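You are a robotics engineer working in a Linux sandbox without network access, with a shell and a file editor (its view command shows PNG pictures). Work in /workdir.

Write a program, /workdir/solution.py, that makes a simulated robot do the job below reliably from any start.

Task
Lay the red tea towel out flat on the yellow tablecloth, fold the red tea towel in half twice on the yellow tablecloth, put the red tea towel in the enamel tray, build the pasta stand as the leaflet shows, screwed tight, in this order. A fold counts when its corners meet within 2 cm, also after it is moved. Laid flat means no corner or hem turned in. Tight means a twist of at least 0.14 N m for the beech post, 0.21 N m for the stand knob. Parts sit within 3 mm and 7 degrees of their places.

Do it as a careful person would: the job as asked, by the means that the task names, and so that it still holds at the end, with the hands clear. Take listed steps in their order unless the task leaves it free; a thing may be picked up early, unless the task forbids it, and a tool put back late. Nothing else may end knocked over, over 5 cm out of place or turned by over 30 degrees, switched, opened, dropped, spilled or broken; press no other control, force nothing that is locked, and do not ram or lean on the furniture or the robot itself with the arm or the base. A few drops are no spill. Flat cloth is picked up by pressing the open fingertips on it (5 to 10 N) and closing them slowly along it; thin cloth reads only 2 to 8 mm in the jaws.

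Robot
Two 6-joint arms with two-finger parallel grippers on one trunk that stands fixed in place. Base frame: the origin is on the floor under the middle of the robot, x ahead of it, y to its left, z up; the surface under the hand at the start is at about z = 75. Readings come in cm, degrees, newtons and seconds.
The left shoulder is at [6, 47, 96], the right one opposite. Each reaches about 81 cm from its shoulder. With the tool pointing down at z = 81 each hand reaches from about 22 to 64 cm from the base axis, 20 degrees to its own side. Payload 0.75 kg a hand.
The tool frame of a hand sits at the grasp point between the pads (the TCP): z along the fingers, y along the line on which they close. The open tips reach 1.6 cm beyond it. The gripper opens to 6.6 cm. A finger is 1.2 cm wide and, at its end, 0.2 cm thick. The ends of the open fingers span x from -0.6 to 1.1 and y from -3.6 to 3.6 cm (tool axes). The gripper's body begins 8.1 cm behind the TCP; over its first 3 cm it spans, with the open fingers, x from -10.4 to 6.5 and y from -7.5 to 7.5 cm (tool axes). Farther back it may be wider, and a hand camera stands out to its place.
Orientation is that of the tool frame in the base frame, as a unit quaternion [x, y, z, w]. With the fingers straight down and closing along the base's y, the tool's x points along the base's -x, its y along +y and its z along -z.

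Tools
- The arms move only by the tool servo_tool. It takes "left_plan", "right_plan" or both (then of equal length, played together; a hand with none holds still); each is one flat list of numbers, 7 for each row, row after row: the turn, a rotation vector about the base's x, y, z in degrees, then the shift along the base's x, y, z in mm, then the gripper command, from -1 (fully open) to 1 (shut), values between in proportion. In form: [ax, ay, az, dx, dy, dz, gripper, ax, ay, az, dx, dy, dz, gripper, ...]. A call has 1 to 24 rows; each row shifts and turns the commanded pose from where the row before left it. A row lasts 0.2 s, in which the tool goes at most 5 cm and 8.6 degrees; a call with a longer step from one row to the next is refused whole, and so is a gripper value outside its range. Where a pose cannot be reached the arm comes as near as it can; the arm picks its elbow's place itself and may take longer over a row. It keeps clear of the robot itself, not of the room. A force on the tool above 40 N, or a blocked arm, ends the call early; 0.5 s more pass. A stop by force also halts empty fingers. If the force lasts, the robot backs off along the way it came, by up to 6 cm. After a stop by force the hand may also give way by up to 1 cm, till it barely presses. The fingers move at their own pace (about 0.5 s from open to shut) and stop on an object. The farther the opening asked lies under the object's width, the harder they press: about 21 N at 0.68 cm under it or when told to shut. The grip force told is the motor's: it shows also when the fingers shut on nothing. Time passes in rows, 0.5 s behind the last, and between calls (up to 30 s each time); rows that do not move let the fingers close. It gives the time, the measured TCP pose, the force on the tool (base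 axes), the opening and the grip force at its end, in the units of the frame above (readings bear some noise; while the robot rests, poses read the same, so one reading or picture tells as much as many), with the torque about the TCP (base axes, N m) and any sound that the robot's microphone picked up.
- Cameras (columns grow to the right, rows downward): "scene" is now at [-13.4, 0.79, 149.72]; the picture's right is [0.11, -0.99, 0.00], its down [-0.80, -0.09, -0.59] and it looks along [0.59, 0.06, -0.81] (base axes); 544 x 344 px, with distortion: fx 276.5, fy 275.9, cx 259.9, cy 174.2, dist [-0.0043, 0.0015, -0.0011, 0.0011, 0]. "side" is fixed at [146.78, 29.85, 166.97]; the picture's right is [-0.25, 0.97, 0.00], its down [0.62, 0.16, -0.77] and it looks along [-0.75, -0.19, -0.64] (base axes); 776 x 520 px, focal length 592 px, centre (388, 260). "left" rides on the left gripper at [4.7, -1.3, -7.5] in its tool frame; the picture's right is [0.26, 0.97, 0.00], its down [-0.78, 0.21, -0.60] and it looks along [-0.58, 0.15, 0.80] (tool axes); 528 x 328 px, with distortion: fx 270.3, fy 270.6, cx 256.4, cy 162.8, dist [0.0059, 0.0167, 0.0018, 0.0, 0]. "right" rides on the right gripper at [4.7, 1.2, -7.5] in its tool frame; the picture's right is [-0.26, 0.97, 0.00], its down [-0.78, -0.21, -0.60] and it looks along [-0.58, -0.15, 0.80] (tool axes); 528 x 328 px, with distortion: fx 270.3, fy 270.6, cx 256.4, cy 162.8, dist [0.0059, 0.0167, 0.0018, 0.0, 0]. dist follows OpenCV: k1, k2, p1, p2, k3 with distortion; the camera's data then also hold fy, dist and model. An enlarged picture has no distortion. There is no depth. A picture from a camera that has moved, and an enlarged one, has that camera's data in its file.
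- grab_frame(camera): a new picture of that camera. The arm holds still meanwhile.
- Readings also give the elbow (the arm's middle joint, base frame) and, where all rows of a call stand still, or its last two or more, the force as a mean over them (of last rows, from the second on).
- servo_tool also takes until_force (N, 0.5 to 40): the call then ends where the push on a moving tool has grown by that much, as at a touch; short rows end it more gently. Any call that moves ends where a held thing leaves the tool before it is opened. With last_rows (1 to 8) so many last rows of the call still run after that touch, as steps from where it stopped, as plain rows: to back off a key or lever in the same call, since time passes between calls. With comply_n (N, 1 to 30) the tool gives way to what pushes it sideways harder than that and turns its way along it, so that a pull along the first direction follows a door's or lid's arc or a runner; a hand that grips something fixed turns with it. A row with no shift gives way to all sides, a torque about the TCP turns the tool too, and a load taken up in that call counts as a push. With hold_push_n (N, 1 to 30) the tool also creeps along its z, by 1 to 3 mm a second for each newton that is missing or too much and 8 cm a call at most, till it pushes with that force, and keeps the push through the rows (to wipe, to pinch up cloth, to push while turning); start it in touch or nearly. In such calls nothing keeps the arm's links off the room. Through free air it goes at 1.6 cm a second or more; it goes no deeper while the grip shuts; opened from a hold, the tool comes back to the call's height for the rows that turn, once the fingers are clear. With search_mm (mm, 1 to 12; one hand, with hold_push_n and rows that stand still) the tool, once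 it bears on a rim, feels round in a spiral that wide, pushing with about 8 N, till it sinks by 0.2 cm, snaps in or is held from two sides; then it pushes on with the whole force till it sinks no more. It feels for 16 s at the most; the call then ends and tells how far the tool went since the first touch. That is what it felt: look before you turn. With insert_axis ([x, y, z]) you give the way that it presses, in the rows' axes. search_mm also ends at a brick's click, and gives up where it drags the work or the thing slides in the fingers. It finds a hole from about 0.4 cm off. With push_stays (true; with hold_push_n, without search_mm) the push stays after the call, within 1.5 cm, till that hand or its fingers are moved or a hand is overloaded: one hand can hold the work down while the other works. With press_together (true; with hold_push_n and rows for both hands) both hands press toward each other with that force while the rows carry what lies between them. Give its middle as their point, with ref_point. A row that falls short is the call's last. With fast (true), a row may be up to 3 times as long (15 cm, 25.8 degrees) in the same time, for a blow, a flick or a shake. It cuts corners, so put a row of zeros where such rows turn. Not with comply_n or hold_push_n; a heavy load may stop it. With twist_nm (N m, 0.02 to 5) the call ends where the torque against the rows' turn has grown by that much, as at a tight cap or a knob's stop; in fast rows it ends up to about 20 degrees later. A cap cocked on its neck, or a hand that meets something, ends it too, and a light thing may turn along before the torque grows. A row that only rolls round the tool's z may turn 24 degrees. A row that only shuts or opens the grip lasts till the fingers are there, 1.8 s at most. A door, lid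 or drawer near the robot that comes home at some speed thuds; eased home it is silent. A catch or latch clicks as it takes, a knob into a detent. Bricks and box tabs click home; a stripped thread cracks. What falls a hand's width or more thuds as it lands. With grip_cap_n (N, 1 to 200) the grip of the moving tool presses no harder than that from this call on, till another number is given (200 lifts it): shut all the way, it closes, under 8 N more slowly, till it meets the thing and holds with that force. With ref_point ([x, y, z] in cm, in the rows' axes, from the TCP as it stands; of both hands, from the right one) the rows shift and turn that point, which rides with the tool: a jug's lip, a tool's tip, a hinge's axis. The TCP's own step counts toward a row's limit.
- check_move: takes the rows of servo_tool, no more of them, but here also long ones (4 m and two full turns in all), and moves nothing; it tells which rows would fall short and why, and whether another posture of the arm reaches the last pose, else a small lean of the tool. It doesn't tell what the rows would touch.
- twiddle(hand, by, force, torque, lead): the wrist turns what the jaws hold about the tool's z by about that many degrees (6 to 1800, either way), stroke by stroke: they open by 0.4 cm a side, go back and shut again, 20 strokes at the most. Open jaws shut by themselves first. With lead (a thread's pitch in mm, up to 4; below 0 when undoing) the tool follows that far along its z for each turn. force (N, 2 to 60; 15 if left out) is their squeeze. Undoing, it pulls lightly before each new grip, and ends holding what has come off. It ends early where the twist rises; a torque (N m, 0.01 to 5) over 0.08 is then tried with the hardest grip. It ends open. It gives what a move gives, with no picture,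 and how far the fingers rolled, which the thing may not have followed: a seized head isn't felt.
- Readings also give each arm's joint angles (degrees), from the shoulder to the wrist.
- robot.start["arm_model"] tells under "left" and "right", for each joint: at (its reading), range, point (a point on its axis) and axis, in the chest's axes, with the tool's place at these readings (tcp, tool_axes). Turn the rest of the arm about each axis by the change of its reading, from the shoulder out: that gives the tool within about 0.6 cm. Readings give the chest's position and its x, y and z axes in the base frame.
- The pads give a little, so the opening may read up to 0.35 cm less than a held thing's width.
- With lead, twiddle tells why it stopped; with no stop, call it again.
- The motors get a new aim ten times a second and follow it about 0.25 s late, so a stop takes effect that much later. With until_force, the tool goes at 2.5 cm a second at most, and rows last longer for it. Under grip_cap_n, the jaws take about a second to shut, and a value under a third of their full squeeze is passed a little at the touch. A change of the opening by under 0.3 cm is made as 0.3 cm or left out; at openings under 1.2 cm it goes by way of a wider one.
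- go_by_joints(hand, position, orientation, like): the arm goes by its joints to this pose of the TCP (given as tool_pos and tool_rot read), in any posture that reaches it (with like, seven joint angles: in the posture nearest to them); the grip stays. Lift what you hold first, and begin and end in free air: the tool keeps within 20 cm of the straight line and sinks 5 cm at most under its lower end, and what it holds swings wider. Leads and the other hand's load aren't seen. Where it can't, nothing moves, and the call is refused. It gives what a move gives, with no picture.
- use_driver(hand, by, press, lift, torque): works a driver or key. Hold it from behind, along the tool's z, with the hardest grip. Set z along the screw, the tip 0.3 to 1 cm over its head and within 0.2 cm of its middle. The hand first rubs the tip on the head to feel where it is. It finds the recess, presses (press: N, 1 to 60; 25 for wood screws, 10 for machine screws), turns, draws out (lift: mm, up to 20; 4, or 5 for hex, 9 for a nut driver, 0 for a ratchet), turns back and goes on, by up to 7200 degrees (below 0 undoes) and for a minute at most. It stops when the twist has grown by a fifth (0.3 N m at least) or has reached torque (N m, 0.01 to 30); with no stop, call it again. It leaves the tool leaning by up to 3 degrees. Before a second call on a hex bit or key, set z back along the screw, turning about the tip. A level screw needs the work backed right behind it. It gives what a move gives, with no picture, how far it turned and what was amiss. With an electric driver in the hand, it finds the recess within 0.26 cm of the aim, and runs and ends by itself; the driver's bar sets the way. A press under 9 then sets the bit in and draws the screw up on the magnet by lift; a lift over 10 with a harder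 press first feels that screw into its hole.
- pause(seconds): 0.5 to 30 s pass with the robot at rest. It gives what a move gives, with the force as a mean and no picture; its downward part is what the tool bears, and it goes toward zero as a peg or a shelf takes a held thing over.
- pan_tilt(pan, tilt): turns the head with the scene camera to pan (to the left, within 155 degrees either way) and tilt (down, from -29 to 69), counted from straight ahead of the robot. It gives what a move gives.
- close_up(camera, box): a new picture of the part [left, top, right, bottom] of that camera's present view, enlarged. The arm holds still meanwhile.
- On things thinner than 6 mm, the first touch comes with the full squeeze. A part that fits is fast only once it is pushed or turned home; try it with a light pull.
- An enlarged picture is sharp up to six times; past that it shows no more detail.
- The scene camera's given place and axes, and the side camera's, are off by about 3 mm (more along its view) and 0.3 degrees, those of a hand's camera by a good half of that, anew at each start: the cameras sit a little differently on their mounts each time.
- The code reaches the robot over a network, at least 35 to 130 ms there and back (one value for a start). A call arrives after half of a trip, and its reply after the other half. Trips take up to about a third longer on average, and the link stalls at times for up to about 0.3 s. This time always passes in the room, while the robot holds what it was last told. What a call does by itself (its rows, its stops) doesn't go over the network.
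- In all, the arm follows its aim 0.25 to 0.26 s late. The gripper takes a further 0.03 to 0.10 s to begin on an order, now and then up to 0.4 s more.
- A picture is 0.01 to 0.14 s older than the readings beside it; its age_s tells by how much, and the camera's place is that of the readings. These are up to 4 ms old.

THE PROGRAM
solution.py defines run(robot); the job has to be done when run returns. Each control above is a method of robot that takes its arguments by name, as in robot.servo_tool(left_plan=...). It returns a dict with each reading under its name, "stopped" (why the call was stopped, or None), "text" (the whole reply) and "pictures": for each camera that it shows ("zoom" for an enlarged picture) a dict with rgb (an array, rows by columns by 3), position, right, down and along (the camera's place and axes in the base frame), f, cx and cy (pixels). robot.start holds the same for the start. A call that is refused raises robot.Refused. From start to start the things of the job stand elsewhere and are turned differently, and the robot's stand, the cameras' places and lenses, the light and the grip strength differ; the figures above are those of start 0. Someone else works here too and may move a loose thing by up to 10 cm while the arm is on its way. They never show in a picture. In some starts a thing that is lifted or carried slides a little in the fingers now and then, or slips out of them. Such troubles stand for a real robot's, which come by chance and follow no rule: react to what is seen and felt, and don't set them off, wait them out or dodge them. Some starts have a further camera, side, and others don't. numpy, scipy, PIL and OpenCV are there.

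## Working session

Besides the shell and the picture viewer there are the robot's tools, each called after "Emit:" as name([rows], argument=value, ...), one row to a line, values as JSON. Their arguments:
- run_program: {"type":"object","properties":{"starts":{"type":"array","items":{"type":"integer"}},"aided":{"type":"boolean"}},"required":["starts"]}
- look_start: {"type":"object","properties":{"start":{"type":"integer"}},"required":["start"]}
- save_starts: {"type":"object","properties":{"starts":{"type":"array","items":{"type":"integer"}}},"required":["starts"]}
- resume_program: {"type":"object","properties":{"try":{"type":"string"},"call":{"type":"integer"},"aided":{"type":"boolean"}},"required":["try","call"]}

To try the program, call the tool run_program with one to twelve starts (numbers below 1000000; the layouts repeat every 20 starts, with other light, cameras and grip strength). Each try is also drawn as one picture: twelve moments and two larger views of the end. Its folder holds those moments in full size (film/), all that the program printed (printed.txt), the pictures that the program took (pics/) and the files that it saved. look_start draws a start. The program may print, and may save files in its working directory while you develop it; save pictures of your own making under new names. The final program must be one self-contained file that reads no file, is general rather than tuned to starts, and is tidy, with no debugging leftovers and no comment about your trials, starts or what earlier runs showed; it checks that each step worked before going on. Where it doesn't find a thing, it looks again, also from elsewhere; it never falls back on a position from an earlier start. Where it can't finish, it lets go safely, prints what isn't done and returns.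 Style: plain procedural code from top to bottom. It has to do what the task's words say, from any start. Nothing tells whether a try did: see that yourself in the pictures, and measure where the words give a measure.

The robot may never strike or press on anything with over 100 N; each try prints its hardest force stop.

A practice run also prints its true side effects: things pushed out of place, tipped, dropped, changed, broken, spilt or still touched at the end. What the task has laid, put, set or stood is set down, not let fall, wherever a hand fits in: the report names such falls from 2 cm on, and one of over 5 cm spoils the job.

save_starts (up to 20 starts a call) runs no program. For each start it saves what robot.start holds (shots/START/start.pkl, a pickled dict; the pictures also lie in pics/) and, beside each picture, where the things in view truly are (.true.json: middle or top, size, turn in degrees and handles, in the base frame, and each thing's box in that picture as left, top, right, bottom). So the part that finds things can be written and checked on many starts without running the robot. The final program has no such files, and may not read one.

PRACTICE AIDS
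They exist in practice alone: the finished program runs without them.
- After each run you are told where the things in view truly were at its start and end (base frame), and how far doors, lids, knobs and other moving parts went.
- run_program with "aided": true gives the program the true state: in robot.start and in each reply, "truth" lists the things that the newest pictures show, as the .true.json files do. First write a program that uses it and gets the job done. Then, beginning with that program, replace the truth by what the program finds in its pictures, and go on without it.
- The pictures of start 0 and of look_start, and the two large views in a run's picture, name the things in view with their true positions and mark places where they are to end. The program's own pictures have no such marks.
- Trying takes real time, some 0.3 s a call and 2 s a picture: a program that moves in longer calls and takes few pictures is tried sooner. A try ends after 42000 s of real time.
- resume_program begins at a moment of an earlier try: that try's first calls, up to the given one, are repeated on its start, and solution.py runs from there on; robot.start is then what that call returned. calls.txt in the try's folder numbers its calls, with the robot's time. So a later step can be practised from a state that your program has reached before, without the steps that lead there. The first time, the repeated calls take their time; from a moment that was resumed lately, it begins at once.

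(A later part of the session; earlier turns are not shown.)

```bash
cd /workdir && cat src/towel.py src/cloth.py src/dev.py src/x.py src/e16.py mk.sh build.py
```

```text
# ---------------------------------------------------------------- handling the towel

FINGERTIP = vec(0.35, 0, TIP)
GAPE, BITE = 5.0, 5.1  # how wide a pinch begins, and how far from the edge it then holds the cloth
INSET = BITE - GAPE / 2


def fingertips(hand, point, height, yaw):
    """The tool pose with the fingertips at that height over point, closing across yaw; the fingers lean only as far as the reach asks."""
    point = at_height(point, TABLE + height)
    out = bearing(point - shoulder(hand))
    toward = out + wrap(yaw - out, 180) * (height < 1)
    for lean in range(0, 84, 2):
        R = rot(lean * heading(toward - 90)) @ tool(yaw)
        if norm(point - R @ (FINGERTIP + 20 * UP) - shoulder(hand)) < REACH - 1:
            break
    return point - R @ FINGERTIP, R


def tips(hand):
    p, R = pose(hand)
    return p + R @ FINGERTIP


def hover(spots, opening):
    """Brings the fingertips to just above the cloth, {hand: (point, yaw)}."""
    goals = {hand: fingertips(hand, point, 0.7, yaw) for hand, (point, yaw) in spots.items()}
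    goals = {hand: (p - 0.7 * at_height(R[:, 2], 0), R) for hand, (p, R) in goals.items()}
    travel({hand: (p + 4 * UP, R) for hand, (p, R) in goals.items()}, TABLE + 8, opening=opening)
    reach(goals, 0.5, 2.0)


def press(hands, push):
    """Presses the open fingertips on the cloth, and turns the hands till both fingers bear."""
    for k in range(5):
        plans = {}
        for hand in hands:
            y = pose(hand)[1][:, 1]
            plans[hand + "_plan"] = row((ORIGIN, LEVEL), (ORIGIN, turn_onto(y, at_height(y, 0))), S["grip"][hand]) + still([S["grip"][hand]] * (2 if k else 4))
        call("servo_tool", **plans, hold_push_n=push, insert_axis=[0, 0, -1], push_stays=True)
        hs('press')
        if all(abs(pose(hand)[1][2, 1]) < 0.005 and S["force"][hand][2] > 0.7 * push for hand in hands):
            break
    for hand in hands:
        pushed(hand, -UP)


def close_along(hands, push, drift=ORIGIN):
    """Shuts the pressed fingers slowly; the hands go along by drift for each cm that they shut."""
    for _ in range(3):
        start = max(S["opening"][hand] for hand in hands)
        openings = [start, *np.arange(start - 0.45, 1.2, -0.45), 0]
        rows = [row((ORIGIN, LEVEL), ((a - b) * drift + 0.03 * (-1) ** k * heading(90), LEVEL), b) for k, (a, b) in enumerate(zip(openings, openings[1:]))]
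        if not call("servo_tool", **{hand + "_plan": sum(rows, []) + still([0]) for hand in hands}, hold_push_n=push, insert_axis=[0, 0, -1])["stopped"]:
            break
    for hand in hands:
        S["grip"][hand] = 0
        pushed(hand, -UP)
    return min(S["opening"][hand] for hand in hands) > 0.08


def pinch(spots, gape=GAPE, push=9):
    """Pinches up the cloth, {hand: (point, yaw)}, and tells whether each hand has some."""
    hover(spots, gape)
    press(spots, push)
    return close_along(spots, push)


def gather(edge, inward, bite=4.9, gap=1.0):
    """The left hand pins all layers bite inside an edge with one finger, and sweeps the edge up to it with the other."""
    out, gape = bearing(edge - shoulder("left")), bite + gap
    yaw = out + wrap(bearing(inward) + 90 - out, 180)
    hover({"left": (edge + (bite - gape / 2) * inward, yaw)}, gape)
    press(["left"], 8)
    close_along(["left"], 8, inward / 2)
    return yaw


def slide(p, to, yaw, turn=0.0):
    """The left hand presses its open fingertips on the cloth at p and slides it along."""
    hover({"left": (p, yaw)}, 6)
    press(["left"], 4)
    here, R = pose("left")
    move("left", here + at_height(to - p, 0), rot(turn * UP) @ R, 0.9, hold_push_n=4, insert_axis=[0, 0, -1])
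    pushed("left", -UP)
    rise(["left"], TABLE + 8, rest=0)


def let_go(*hands, width=GAPE):
    S["grip"].update({hand: width for hand in hands})
    call("servo_tool", **{hand + "_plan": still([width]) for hand in hands})


def aside(*hands):
    """Takes hands just out of the scene camera's view of the towel."""
    spots = dict(left=(vec(25, 13, -3), tool(25)), right=(vec(20, 35, -3), tool(70)))
    travel({hand: (shoulder(hand) + spots[hand][0], spots[hand][1]) for hand in hands}, TABLE + 9, 4.7)


def see_towel(z=TABLE + 0.2):
    pic = look("scene", box_corners((21, 66), (8, 62), (TABLE,)))
    m = table_map(pic, z)
    m["outline"], m["pic"] = largest(m["towel"]), pic
    m["corners"] = places(four_corners(m["outline"]))
    return m


def matched(corners, goal):
    """The corners in the order in which they lie nearest to those of goal."""
    return min((np.roll(corners, k, 0) for k in range(4)), key=lambda c: ((c - goal) ** 2).sum())


def inward_at(corners, k):
    return unit(unit(corners[k - 1] - corners[k]) + unit(corners[k - 3] - corners[k]))


def move_tray(tray, goal):
    """Slides the tray by its outer wall."""
    (p0, R0), (p1, R1) = ((at_height(c + heading(yaw + 90) * TRAY[1] / 2, TABLE + RIM + 0.2), tool(yaw)) for c, yaw in (tray, goal))
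    travel({"left": (p0 + 4 * UP, R0)}, TABLE + 10, opening=4)
    reach({"left": (p0, R0)}, step=1.5)
    grip("left", 0)
    reach({"left": (p1 + 0.2 * UP, R1)}, step=1.2)
    let_go("left")


def drag(p, across, path, turn=0.0):
    """The left hand pinches the cloth at p, closing along across, and takes its fingertips along path: (point, height), ..."""
    out = bearing(p - shoulder("left"))
    yaw = out + wrap(bearing(across) + 90 - out, 180)
    held = pinch({"left": (p, yaw)})
    hs('drag')
    if held:
        held = carry({"left": [fingertips("left", *spot, yaw + turn * k / len(path)) for k, spot in enumerate([(p, 1.5), *path])]})
    hs('end')
    let_go("left")
    return held


def pull_corner(corners, goal, k):
    """Draws a corner of the towel out to its place."""
    now, then = inward_at(corners, k), inward_at(goal, k)
    return drag(corners[k] + INSET * now, now, [(goal[k] + (BITE - 0.5) * then, 2.5)], wrap(bearing(then) - bearing(now)))


def both(steps, step=2.5, **options):
    """Both hands carry the towel; each step gives (point, height, yaw) for the right and the left fingertips."""
    return carry({hand: [fingertips(hand, *s[k]) for s in steps] for k, hand in enumerate(("right", "left"))}, step, **options)


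# ---------------------------------------------------------------- seeing the towel

AREA, CELL = ((16, 80), (-2, 70)), 0.2
TOWEL = (37.5, 27.1)
TRAY, RIM = (24.6, 19.1), 2.9


def disc(radius):
    n = 2 * int(round(radius / CELL)) + 1
    return cv2.getStructuringElement(cv2.MORPH_ELLIPSE, (n, n))


def cells(points):
    """Rows and columns in a map of the area."""
    return (np.asarray(points)[..., :2] - vec(AREA[0][0], AREA[1][0])) / CELL


def places(cells, z=TABLE):
    xy = np.asarray(cells) * CELL + vec(AREA[0][0], AREA[1][0])
    return np.concatenate([xy, np.full_like(xy[..., :1], z)], -1)


def largest(mask):
    """The outline of the largest patch of a map, as rows and columns."""
    outlines = cv2.findContours(mask.astype(np.uint8), cv2.RETR_EXTERNAL, cv2.CHAIN_APPROX_NONE)[0]
    return max(outlines, key=cv2.contourArea)[:, 0, ::-1] if outlines else np.zeros((0, 2), int)


def filled(outline, like):
    return cv2.fillPoly(np.zeros(like.shape[:2], np.uint8), [np.round(outline[:, ::-1]).astype(np.int32)], 1) > 0


def tints(rgb, shown):
    """How much redder, bluer and lighter than the tablecloth each place is."""
    r, g, b = np.log(cv2.GaussianBlur(rgb.astype(np.float32) + 6, (0, 0), 0.7)).transpose(2, 0, 1)
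    yellow = shown & (r - g < 0.35) & (g - b > 0.2) & (r > 4.7)
    return [c - np.median(c[yellow if yellow.any() else shown]) for c in (r - g, b - g, r)]


def table_map(pic, z=TABLE + 0.2):
    """Maps of where the picture shows the towel and the bare tablecloth."""
    rgb, _, shown = top_view(pic, z, CELL, AREA)
    redder, bluer, lighter = tints(rgb, shown)
    red = shown & (redder > 0.3) & (bluer > 0.12) & (lighter > -1.1)
    checks = largest(cv2.morphologyEx(red.astype(np.uint8), cv2.MORPH_CLOSE, disc(1.3)))
    towel = np.zeros_like(red)
    if len(checks) > 40:
        core = filled(checks, red)
        near = cv2.dilate(core.astype(np.uint8), disc(1.0)) > 0
        usual = np.median(bluer[core])
        pale = (bluer > 0.55 * usual) & (bluer < usual + 0.09) & (lighter > -0.33)
        towel = filled(largest(cv2.morphologyEx((core | near & pale).astype(np.uint8), cv2.MORPH_OPEN, disc(0.2))), red)
    bare = shown & (abs(redder) < 0.2) & (bluer < 0.13 + 0.25 * np.minimum(lighter, 0))
    return dict(towel=towel, bare=bare, shown=shown, rgb=rgb, tints=(redder, bluer, lighter))


def four_corners(outline):
    """The four points of an outline that span the most of it, counter-clockwise from above."""
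    hull = outline[ConvexHull(outline).vertices].astype(float)
    gap = hull[None] - hull[:, None]
    side = gap[:, :, None, 0] * gap[:, None, :, 1] - gap[:, :, None, 1] * gap[:, None, :, 0]
    a, c = np.unravel_index(np.argmax(side.max(2) - side.min(2)), side.shape[:2])
    return hull[[a, side[a, c].argmin(), c, side[a, c].argmax()]]


def tray_in(pic):
    """The middle of the tray and the way its length points, from its blue rim; or None."""
    m = table_map(pic, TABLE + RIM)
    redder, bluer, lighter = m["tints"]
    white = (m["shown"] & (bluer > 0.2) & (redder < 0.02) & (lighter > -0.45) & ~m["towel"]).astype(np.uint8)
    outline = largest(cv2.morphologyEx(white, cv2.MORPH_OPEN, disc(1.5)))
    if len(outline) < 200:
        return None
    dish = filled(outline[ConvexHull(outline).vertices], white)
    blue = np.clip(bluer - redder - np.median((bluer - redder)[dish]), 0, 0.2)
    box = cv2.boxPoints(cv2.minAreaRect(outline.astype(np.float32)))
    way = bearing(max(box[1] - box[0], box[2] - box[1], key=norm))
    best = at_height(places(box.mean(0)), TABLE), wrap(way, 180)
    for step in (0.5, 0.15):
        line = np.arange(-6, 7) * step
        tries = [(best[0] + vec(x, y, 0), best[1] + 2 * a) for x in line for y in line for a in line[::2]]
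        scores = sample(cv2.GaussianBlur(blue, (0, 0), 0.8 * step / CELL), cells([border(*t, TRAY, 2) for t in tries])[..., ::-1]).mean(1)
        best = tries[np.argmax(scores)]
    return best if scores.max() > 0.03 else None


def rectangle(middle, yaw, size):
    """Corners counter-clockwise from the near right one."""
    return middle + np.array([a * size[0] * heading(yaw) + b * size[1] * heading(yaw + 90) for a, b in ((-1, -1), (1, -1), (1, 1), (-1, 1))]) / 2


def border(middle, yaw, size, gap=0.0):
    """Points along the sides of a rectangle, but not within gap of its corners."""
    corners = rectangle(middle, yaw, size)
    ends = [(a + gap * unit(b - a), b - gap * unit(b - a)) for a, b in zip(corners, np.roll(corners, -1, 0))]
    return np.vstack([np.linspace(a, b, 14) for a, b in ends])


import pickle, base64, zlib, traceback, time
np.set_printoptions(precision=2, suppress=True, linewidth=200)
T0 = time.time()
def log(*a):
    with open('log.txt', 'a') as f:
        print(f"[{S.get('reply', {}).get('time_s', 0):.0f}#{S.get('calls', 0)} {time.time()-T0:.0f}]", *[round(x, 2) if isinstance(x, float) else x for x in a], file=f)
def lean_copy(x):
    if isinstance(x, dict):
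        return {k: lean_copy(v) for k, v in x.items() if k not in ('robot', 'pictures', 'truth') and not isinstance(k, tuple) and not (k == 'rgb' and 'eye' in x)}
    if isinstance(x, list): return [lean_copy(v) for v in x]
    return x
def checkpoint(name):
    pickle.dump(lean_copy(S), open(f'cp_{name}.pkl', 'wb')); log('checkpoint', name)
def dump(name, x):
    pickle.dump(x, open(name + '.pkl', 'wb'))
def call(name, **args):
    r = note(getattr(S["robot"], name)(**args))
    S['calls'] = S.get('calls', 0) + 1
    if 'truth' in r: S['truth'] = r['truth']
    if r.get('stopped'): log('  stopped:', name, str(r['stopped'])[:150])
    return r
def truth(name=None):
    t = S['truth']; t = t['things'] if isinstance(t, dict) else t
    return t if name is None else next((o for o in t if name in o['name']), None)
def resume(robot):
    if not STATE: return False
    S.clear(); S.update(pickle.loads(zlib.decompress(base64.b64decode(STATE)))); S['robot'] = robot
    return True
def keep(name, pic):
    dump(f"pic_{S['calls']:04d}_{name}", {k: v for k, v in pic.items() if not isinstance(k, tuple)})
    return pic
def begin(robot, hands=HANDS):
    if resume(robot): return
    setup(robot); mount_cameras(robot.start); survey()
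    log({k: v[0] for k, v in S['parts'].items()})
    for hand in hands:
        r = calibrate(hand, VIEWS[hand]); log(hand, len(r) // 6, S['errors'][hand], float(np.sqrt((r ** 2).mean())))
        park(hand)
    checkpoint('cal')
OFF = vec(0.4, 0.25, 0)
def tc():
    t = truth('tea towel'); c = np.array(t['own_corners'])[[1, 2, 3, 0]] + OFF
    return c
def tw(name, side=False, **a):
    m = see_towel(**a); keep(name, m['pic'])
    t = truth('tea towel'); log(name, t and (tc().round(1).ravel(), t['lies_open'], t['top_z']), 'seen', m['corners'][:, :2].ravel().round(1), m['towel'].sum() * CELL ** 2)
    if side: sv(name)
    return m
def sv(name):
    if 'side' in S['robot'].start.get('pictures', {'side': 1}) or 1:
        try: dump(f"pic_{S['calls']+1:04d}_{name}_s", call('close_up', camera='side', box=[330, 130, 690, 371])['pictures']['zoom']['rgb'])
        except Exception as e: log(e)
def hs(name=''):
    log('   ', name, *[f"{h} {tips(h).round(1)} t{np.degrees(pose(h)[1][2, 1]):.2f} o{S['opening'][h]} F{S['force'][h].round(1)}" for h in HANDS])
def fresh(robot):
    old = pickle.loads(zlib.decompress(base64.b64decode(STATE)))
    setup(robot); mount_cameras(robot.start)
    for k in ('errors', 'mount', 'parts'): S[k] = old[k]
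    follow(lines({'left': [(shoulder('left') + vec(27, 12, 3), tool(20))], 'right': [(shoulder('right') + vec(22, 33, 3), tool(50))]}, 4.5)); point_head(8, 50)
def again(robot, calls):
    # resume at any call: calibration from the stored state, readings from robot.start
    resume(robot); note(robot.start); S['calls'] = calls
    for h in HANDS:
        S['slack'][h] = np.zeros(6); S['grip'][h] = 0 if S['opening'][h] < 1.5 else S['opening'][h]

def held(point, h, yaw, lean, toward=90):
    R = rot(lean * heading(toward - 90)) @ tool(yaw)
    return at_height(point, TABLE + h) - R @ FINGERTIP, R
def go(*steps, step=2.5, **o): return carry({hand: [s[k] for s in steps] for k, hand in enumerate(('right', 'left'))}, step, **o)
def fold1(bias=0.0, taut=0.7):
    c = tc(); v = unit(at_height(c[2] - c[1], 0)); u = np.cross(v, UP); yaw = bearing(v)
    mid = (c[1] + c[2]) / 2 - (18.85 + bias) * u
    out = places(see_towel()['outline']); line = (out[abs((out - mid) @ u) < 3] - mid) @ v
    a, b = mid + (line[line < 0].max() + 1.3) * v, mid + (line[line > 0].min() - 1.3) * v
    log(a, b)
    if not pinch(dict(right=(a, yaw - 12), left=(b, yaw)), OPEN): return hs('empty'), tw('empty', 1)
    hs('pinched'); tw('pinched')
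    r, l = tips('right'), tips('left'); span = apart(r, l) + taut; l = r + span * unit(l - r)
    if not both([((r, 2, yaw - 12), (l, 2, yaw)), ((r, 22, yaw), (l, 21, yaw))], 3): return hs('lost')
    hs('up'); tw('up', 1)
    def bar(x, y, h, a, lean): return held(vec(x, y, 0), h, a, lean, 76), held(vec(x, y, 0) + span * heading(a), h + 0.5 * (lean / 70) ** 2, a, 12 * (1 - a / 90), 90)
    if not go(bar(33, 18, 22, 60, 45), bar(28, 23, 22, 35, 55), bar(25.5, 30.3, 21, 10, 75)): return hs('lost')
    go(bar(25.5, 30.3, 20, 10, 75), step=1); hs('turned'); tw('turned', 1)
    go(bar(25.5, 25, 16, 9, 62), bar(25.5, 20, 10, 6, 48), bar(25.5, 16.5, 5.5, 2, 35), bar(25.5, 15, 3.2, 0, 28), step=14, fast=True); hs('down'); tw('down', 1)
    let_go('left', 'right', width=3); aside(*HANDS); tw('fold1', 1); checkpoint('fold1')
    return True
def fold2(taut=0.8):
    c = tc()
    u = unit(at_height(c[2] + c[3] - c[1] - c[0], 0)); v = np.cross(UP, u); yaw = bearing(v)
    mid = (c[1] + c[2]) / 2
    m = see_towel(); out = places(m['outline']); line = out[abs((out - mid) @ u) < 1.5]
    a, b = mid + (((line - mid) @ v).min() + 0.9) * v, mid + (((line - mid) @ v).max() - 2.8) * v
    log(mid, a, b)
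    if not pinch(dict(right=(a, yaw - 10)), OPEN): return hs('empty')
    hs('pinchedr'); tw('pinchedr', 1)
    if not pinch(dict(left=(b, yaw)), 5): return hs('empty')
    hs('pinched2'); tw('pinched2', 1)
    r, l = tips('right'), tips('left'); l = l + taut * v
    def at(dx, h, dr=0): return (r + dx * u, h + dr, yaw), (l + dx * u, h, yaw)
    if not both([at(0, 2), at(4, 15, 1.5)], 2.5): return hs('lost')
    hs('up2'); tw('up2', 1)
    both([at(4, 13), at(1, 10.5, -.5), at(-3.5, 7, -.5), at(-7.5, 4.2, -.7), at(-10, 3, -.7)], 2.5); hs('down2'); tw('down2', 1)
    let_go('left', 'right', width=3.5); aside(*HANDS); tw('fold2', 1); checkpoint('fold2')
def run(robot):
    again(robot, 51); tw('flat')
    fold1() is True and fold2()
#!/bin/sh
# mk.sh EXP [cp]: x.py + exp
cat src/x.py src/$1.py > src/_e.py && python3 build.py _e ${2:-runs/011_start0/cp_cal.pkl}
import sys,zlib,base64,pickle
# build.py exp [checkpoint.pkl]
parts=['core','vision','parts','cloth','towel','stand','main']
import os
s=''.join(open(f'src/{p}.py').read() for p in parts if os.path.exists(f'src/{p}.py'))
if len(sys.argv)>1:
    st=''
    if len(sys.argv)>2:
        raw=open(sys.argv[2],'rb').read();st=base64.b64encode(zlib.compress(raw)).decode();print('call',pickle.loads(raw)['calls'])
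    s+=open('src/dev.py').read()+f'STATE={st!r}\n'+open(f'src/{sys.argv[1]}.py').read()
open('solution.py','w').write(s);compile(s,'solution.py','exec')
```

```bash
cd /workdir && cat src/vision.py
```

```text
# ---------------------------------------------------------------- pictures

def prepared(picture):
    pic = dict(picture)
    pic["eye"] = np.array(pic["position"], float)
    pic["axes"] = Rotation.from_matrix(np.array([pic["right"], pic["down"], pic["along"]], float).T).as_matrix()
    pic["size"] = vec(*pic["rgb"].shape[1::-1])
    return pic


def project(pic, points):
    """Pixel places (whole numbers are pixel middles) of points in the base frame."""
    c = (np.asarray(points, float) - pic["eye"]) @ pic["axes"]
    depth = np.maximum(c[..., 2], 0.5)
    x, y = c[..., 0] / depth, c[..., 1] / depth
    if pic.get("dist") is not None:
        k1, k2, p1, p2, k3 = pic["dist"]
        r2 = np.minimum(x * x + y * y, 4)
        s = 1 + r2 * (k1 + r2 * (k2 + r2 * k3))
        x, y = x * s + 2 * p1 * x * y + p2 * (r2 + 2 * x * x), y * s + p1 * (r2 + 2 * y * y) + 2 * p2 * x * y
    return np.stack([pic["cx"] - 0.5 + pic["f"] * x, pic["cy"] - 0.5 + pic.get("fy", pic["f"]) * y], -1)


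def rays(pic, pixels):
    pixels = np.asarray(pixels, float)
    K = np.array([[pic["f"], 0, pic["cx"] - 0.5], [0, pic.get("fy", pic["f"]), pic["cy"] - 0.5], [0, 0, 1]])
    dist = np.array(pic["dist"], float) if pic.get("dist") is not None else None
    xy = cv2.undistortPoints(pixels.reshape(-1, 1, 2), K, dist).reshape(pixels.shape)
    return unit(np.concatenate([xy, np.ones_like(xy[..., :1])], -1) @ pic["axes"].T)


def on_level(pic, pixels, z):
    """Where the lines of sight through pixels meet the height z."""
    d = rays(pic, pixels)
    return pic["eye"] + d * ((z - pic["eye"][2]) / d[..., 2:])


def sample(image, pixels):
    shape = pixels.shape[:-1]
    flat = pixels.reshape(shape[0], -1, 2).astype(np.float32)
    out = cv2.remap(image, flat[..., 0], flat[..., 1], cv2.INTER_LINEAR, borderMode=cv2.BORDER_REPLICATE)
    return out.reshape(shape + image.shape[2:])


def inside(pic, pixels, margin=0):
    return ((pixels >= margin) & (pixels <= pic["size"] - 1 - margin)).all(-1)


# ---------------------------------------------------------------- shapes and their edges

def across(axis):
    """Two unit vectors at right angles to axis and to each other."""
    u = unit(np.cross(axis, np.eye(3)[np.argmin(abs(axis))]))
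    return u, np.cross(axis, u)


def drum(a, b, radius, rims=(1, 1), sides=True):
    """A cylinder from a to b; rims tells which of its ends show as edges."""
    a, b = np.array(a, float), np.array(b, float)
    axis = unit(b - a)
    u, v = across(axis)
    angles = np.arange(16) * np.pi / 8
    normals = np.vstack([np.outer(np.cos(angles), u) + np.outer(np.sin(angles), v), axis, -axis])
    offsets = normals @ a + np.r_[np.full(16, radius * 0.97), norm(b - a), 0]
    return dict(circles=[(c, axis, radius) for c, shown in zip((a, b), rims) if shown],
                tubes=[(a, b, radius)] if sides else [], hull=(normals, offsets))


def ring(centre, axis, radius):
    return dict(circles=[(np.array(centre, float), np.array(axis, float), radius)])


def octagon(radius, low, high):
    """An upright eight-sided block; radius goes to the middle of its faces."""
    corners = np.array([heading(22.5 + 45 * k) for k in range(8)]) * radius / np.cos(np.pi / 8)
    lines = [(corners[k] + z * UP, corners[k - 1] + z * UP) for k in range(8) for z in (low, high)]
    lines += [(c + low * UP, c + high * UP) for c in corners]
    normals = np.array([heading(45 * k) for k in range(8)] + [UP, -UP])
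    return dict(lines=lines, hull=(normals, np.r_[np.full(8, radius), high, -low]))


def block(corners):
    """The convex body round the corners; it only hides things."""
    faces = np.unique(ConvexHull(corners).equations.round(6), axis=0)
    return dict(hull=(faces[:, :3], -faces[:, 3]))


def placed(shapes, p, R):
    """The shapes turned by R and shifted by p."""
    out = []
    for s in shapes:
        t = dict(circles=[(R @ c + p, R @ n, r) for c, n, r in s.get("circles", ())],
                 tubes=[(R @ a + p, R @ b + p, r) for a, b, r in s.get("tubes", ())],
                 lines=[(R @ a + p, R @ b + p) for a, b in s.get("lines", ())])
        if "hull" in s:
            normals = s["hull"][0] @ R.T
            t["hull"] = normals, s["hull"][1] + normals @ p
        out.append(t)
    return out


def hidden(points, eye, shapes):
    """Which points have one of the shapes between them and the eye."""
    out = np.zeros(len(points), bool)
    for s in shapes:
        if "hull" in s:
            normals, offsets = s["hull"]
            room = offsets - 0.015 - points @ normals.T
            speed = (eye - points) @ normals.T
            t = room / np.where(abs(speed) < 1e-9, 1e-9, speed)
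            enter = np.where(speed < 0, t, 0).max(1).clip(0)
            leave = np.where(speed >= 0, t, 1).min(1).clip(None, 1)
            out |= enter < leave
    return out


def edges(pic, shapes, covers=(), spacing=5):
    """Points on the visible edges of shapes, their pixels, and the edges' normals in the picture."""
    eye, points, ways = pic["eye"], [np.zeros((0, 3))], [np.zeros((0, 3))]

    def count(length, at):
        return int(np.clip(length * pic["f"] / max(norm(at - eye), 3) / spacing, 4, 120))

    for s in shapes:
        lines = list(s.get("lines", ()))
        for a, b, r in s.get("tubes", ()):
            axis = unit(b - a)
            toward = eye - a - axis * ((eye - a) @ axis)
            c = min(r / (norm(toward) + 1e-9), 1)
            for side in (-1, 1):
                offset = r * (c * unit(toward) + side * np.sqrt(1 - c * c) * np.cross(axis, unit(toward)))
                lines.append((a + offset, b + offset))
        for a, b in lines:
            n = count(norm(b - a), (a + b) / 2)
            points.append(a + np.outer((np.arange(n) + 0.5) / n, b - a))
            ways.append(np.tile(unit(b - a), (n, 1)))
        for c, axis, r in s.get("circles", ()):
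            u, v = across(axis)
            angles = np.linspace(0, 2 * np.pi, max(16, count(6.3 * r, c)), endpoint=False)
            points.append(c + r * (np.outer(np.cos(angles), u) + np.outer(np.sin(angles), v)))
            ways.append(np.outer(-np.sin(angles), u) + np.outer(np.cos(angles), v))
    points, ways = np.vstack(points), np.vstack(ways)
    pixels = project(pic, points)
    keep = inside(pic, pixels, 3) & ~hidden(points, eye, [*shapes, *covers, *pic.get("covers", ())])
    points, ways, pixels = points[keep], ways[keep], pixels[keep]
    along = unit(project(pic, points + 0.01 * ways) - pixels)
    return points, pixels, along[:, ::-1] * (1, -1)


def slopes(pic, blur=1.2):
    """The picture's colour gradients, in a scale that weighs dark and bright parts alike."""
    if ("slopes", blur) not in pic:
        rgb = np.sqrt(pic["rgb"].astype(np.float32) + 8)
        grey = rgb.mean(-1)
        layers = cv2.GaussianBlur(np.dstack([grey, 1.5 * (rgb[..., 0] - rgb[..., 1]), 1.2 * (rgb[..., 1] - rgb[..., 2])]), (0, 0), blur)
        pic["slopes", blur] = [cv2.Sobel(layers, cv2.CV_32F, *d, scale=blur / 8) for d in ((1, 0), (0, 1))]
    return pic["slopes", blur]


def edge_strength(pic, pixels, normals, blur=1.2):
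    """How clearly an edge with the given normal runs through each pixel, from 0 to 1."""
    gx, gy = (sample(g, pixels) for g in slopes(pic, blur))
    nx, ny = normals[..., :1], normals[..., 1:]
    through = np.linalg.norm(gx * nx + gy * ny, axis=-1)
    aside = np.linalg.norm(gy * nx - gx * ny, axis=-1)
    strength = np.maximum(through - 1.2 * aside, 0)
    return strength / (strength + 0.22), through


def best_shift(pic, pixels, normals, reach):
    """The shift of up to reach pixels that lays most of the given edge points on edges."""
    step = max(1.5, reach / 14)
    blur = max(1.2, round(step * 0.7))
    line = np.arange(-reach, reach + 0.1, step)
    shifts = np.stack(np.meshgrid(line, line), -1).reshape(-1, 2)
    every = slice(None, None, len(pixels) // 200 + 1)
    score = edge_strength(pic, shifts[:, None] + pixels[every], normals[None, every], blur)[0].mean(1)
    return shifts[np.argmax(score * (1 - 0.1 * (shifts ** 2).sum(1) / reach ** 2))], step


def fit(pics, shapes, p, R, loose, reach, covers=(), frame=LEVEL):
    """Moves the shapes from the pose p, R onto the edges in the pictures.

    loose gives how far off the pose may be along (cm) and about (degrees) the axes of frame, and
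    reach how far to search (cm). Returns the pose, the share of the outline that was found, and how
    firmly the edges hold each of the six ways to move.
    """
    loose = np.array(loose, float) + 1e-4
    p0, R0, x = np.array(p, float), R, np.zeros(6)
    reaches = [reach * pic["f"] / norm(p0 - pic["eye"]) for pic in pics]
    share, widths = 0.0, None
    for turn in range(10):
        p, R = p0 + frame @ x[:3], rot(frame @ x[3:]) @ R0
        now = placed(shapes, p, R)
        rows, gaps, weights, found = [], [], [], []
        for k, pic in enumerate(pics):
            points, pixels, normals = edges(pic, now, covers)
            if len(points) < 8:
                continue
            moves = [np.tile(a, (len(points), 1)) for a in frame.T] + [np.radians(np.cross(a, points - p)) for a in frame.T]
            rows.append(np.stack([((project(pic, points + 0.01 * m) - pixels) * normals).sum(1) * 100 for m in moves], 1))
            if turn == 0:
                shift, step = best_shift(pic, pixels, normals, max(reaches[k], 3))
                widths = max(widths or 0, 3 * step, min(reaches[k] / 3, 14))
                gaps.append(normals @ shift)
                weights.append(np.ones(len(points)))
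                continue
            width = max(widths * 0.7 ** (turn - 1), 2.0)
            offsets = np.arange(-np.ceil(2 * width), np.ceil(2 * width) + 0.1, 0.5)
            strength, slope = edge_strength(pic, pixels[:, None] + offsets[:, None] * normals[:, None], normals[:, None])
            peak = (slope >= np.roll(slope, 1, 1)) & (slope >= np.roll(slope, -1, 1))
            peak[:, [0, -1]] = False
            best = np.argmax(peak * strength * np.exp(-0.5 * (offsets / width) ** 2), 1)
            each = np.arange(len(points))
            a, b, c = (slope[each, np.clip(best + d, 0, len(offsets) - 1)] for d in (-1, 0, 1))
            gap = offsets[best] + 0.25 * np.clip((a - c) / (a - 2 * b + c - 1e-9), -1, 1)
            weight = (peak * strength)[each, best]
            gaps.append(gap)
            weights.append(weight ** 2 / (1 + (2 * gap / width) ** 2))
            found.append((weight > 0.25) & (abs(gap) < 2))
        if not rows:
            return p0, R0, 0.0, np.zeros((6, 6))
        A, gaps, weights = np.vstack(rows), np.concatenate(gaps), np.concatenate(weights) * 0.5
        prior, firmness = 1 / loose ** 2, A.T @ (A * weights[:, None])
        x += np.linalg.solve(firmness + np.diag(prior), A.T @ (weights * gaps) - prior * x)
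        share = float(np.concatenate(found).mean()) if found else 0.0
    return p0 + frame @ x[:3], rot(frame @ x[3:]) @ R0, share, firmness


# ---------------------------------------------------------------- the hands as the cameras see them

def finger_edges(opening):
    lines = []
    for side in (-1, 1):
        near, far, root, outer, back = (vec(x, side * (opening / 2 + y), z) for x, y, z in (
            (0.84, 0, 1.6), (-0.13, 0, 1.6), (-1.76, 0.45, -3), (0.84, 0.17, 1.6), (1.41, 1.4, -1.2)))
        lines += [(near + 0.15 * (far - near), far + 0.15 * (near - far)),
                  (far + 0.06 * (root - far), root), (outer + 0.06 * (back - outer), back)]
    return [dict(lines=lines)]


def finger_bodies(opening):
    bodies = []
    for side in (-1, 1):
        for corners in ([(0.95, -0.08, 1.72), (-0.25, -0.08, 1.72), (0.95, 0.3, 1.72), (-0.25, 0.3, 1.72), (2.2, 0.1, -3),
                         (1.9, 2.4, -3), (-1.9, 0.35, -3), (-1.9, 2.4, -3), (-3.0, 0.6, -6.2), (-3.0, 3, -6.2), (0, 0.6, -6.2)],
                        [(x, y, z) for y in (0.45, 2.6) for x, z in ((1.6, -2.5), (2.6, -3.8), (2.9, -4.6), (2.7, -5.6), (1.6, -7), (-1, -7))]):
            bodies.append(block([(x, side * (opening / 2 + y), z) for x, y, z in corners]))
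    return bodies


def box_corners(xs, ys, zs):
    return [(x, y, z) for x in xs for y in ys for z in zs]


def hand_bodies(hand):
    """What of a hand and its forearm may hide things from another camera."""
    p, R = pose(hand)
    elbow = vec(*S["reply"][hand + "_elbow"])
    bodies = finger_bodies(S["opening"][hand]) + [
        block(box_corners((-3, 3), (-7.7, 7.7), (-10, -7))), block(box_corners((-3.5, 3.5), (-3.5, 3.5), (-23, -9))),
        block(box_corners((-10.8, -3), (-2.6, 2.6), (-14, -7.5))), block(box_corners((3, 6.6), (-2.6, 2.6), (-10, -6.8)))]
    arm = [drum(p - 20 * R[:, 2], elbow, 4, (0, 0), False), drum(elbow, shoulder(hand), 4, (0, 0), False)]
    return placed(bodies, p, R) + arm


def mount_cameras(start):
    """Where each hand camera sits on its tool: as it is told, and as it is, judged by the fingers that it shows."""
    for hand in HANDS:
        pic = prepared(start["pictures"][hand])
        p, R, _ = forward(hand, S["q"][hand])
        told = R.T @ (pic["eye"] - p), R.T @ pic["axes"]
        S["mount"][hand] = dict(told=told, eye=told[0], axes=told[1], tries=[])
        S["lens"][hand] = pic
    S["lens"]["scene"] = prepared(start["pictures"]["scene"])


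def check_mount(hand, pic):
    """Corrects the camera's place on the tool by where the open fingers lie in its picture."""
    mount = S["mount"][hand]
    view = dict(pic, eye=mount["told"][0], axes=mount["axes"], covers=())
    off, _, share, _ = fit([view], finger_edges(S["opening"][hand]), ORIGIN, LEVEL, (0.3, 0.3, 0.3, 0, 0, 0), 0.7)
    if share > 0.75:
        mount["tries"].append(mount["told"][0] - off)
        mount["eye"] = np.median(mount["tries"], 0)


def aimed(camera, picture):
    """A picture with its camera where that really is, and with the hands that may hide things in it."""
    pic = prepared(picture)
    if camera == "scene":
        pic["covers"] = hand_bodies("left") + hand_bodies("right")
        return pic
    mount = S["mount"][camera]
    R = pic["axes"] @ mount["told"][1].T
    pic["q"] = inverse(camera, pic["eye"] - R @ mount["told"][0], R, S["q"][camera], forward)[0]
    pic["hand"], pic["opening"], pic["others"] = camera, S["opening"][camera], hand_bodies(other(camera))
    return mounted(pic)


def mounted(pic):
    """Sets a hand camera's picture where the arm model puts that camera."""
    mount, (p, R, _) = S["mount"][pic["hand"]], actual(pic["hand"], pic["q"])
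    pic["eye"], pic["axes"] = p + R @ mount["eye"], R @ mount["axes"]
    pic["covers"] = placed(finger_bodies(pic["opening"]), p, R) + pic["others"]
    return pic


def other(hand):
    return HANDS[1 - HANDS.index(hand)]


def whole_view(camera):
    """The camera's whole view as it stands now, without taking a picture."""
    if camera == "scene":
        return S["lens"]["scene"]
    p, R = pose(camera)
    return dict(S["lens"][camera], eye=p + R @ S["mount"][camera]["eye"], axes=R @ S["mount"][camera]["axes"])


def look(camera, points=None, margin=1.0):
    """A new picture; with points, enlarged to show them and margin cm round them."""
    if points is not None:
        view, points = whole_view(camera), np.atleast_2d(points)
        pixels = project(view, points)
        room = margin * view["f"] / norm(points.mean(0) - view["eye"])
        low, high = np.maximum(pixels.min(0) - room, 0), np.minimum(pixels.max(0) + room, view["size"])
        share = max(((high - low) / view["size"]).max(), 1 / 6)
        if share < 0.85:
            size = share * view["size"]
            corner = np.clip((low + high - size) / 2, 0, view["size"] - size)
            box = [int(v) for v in np.r_[corner, corner + size].round()]
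            return aimed(camera, call("close_up", camera=camera, box=box)["pictures"]["zoom"])
    return aimed(camera, call("grab_frame", camera=camera)["pictures"][camera])


def point_head(pan, tilt):
    call("pan_tilt", pan=pan, tilt=tilt)
    S["lens"]["scene"] = prepared(call("grab_frame", camera="scene")["pictures"]["scene"])


def viewpoint(hand, target, yaw, lean, distance, slant=22):
    """The tool pose from which the hand camera has target at that distance, clear of the fingers."""
    R = tool(yaw, lean)
    eye = S["mount"][hand]["eye"]
    way = unit(vec(-np.tan(np.radians(slant)), -eye[1] / 9, 1))
    return target - R @ (eye + distance * way), R


def park(*hands, height=TABLE + 20):
    """Takes hands up and out of the scene camera's way."""
    sides = {hand: np.sign(shoulder(hand)[1]) for hand in hands or HANDS}
    travel({hand: (shoulder(hand) + vec(25, 8 * side, 9), tool(15 * side)) for hand, side in sides.items()}, height)
```

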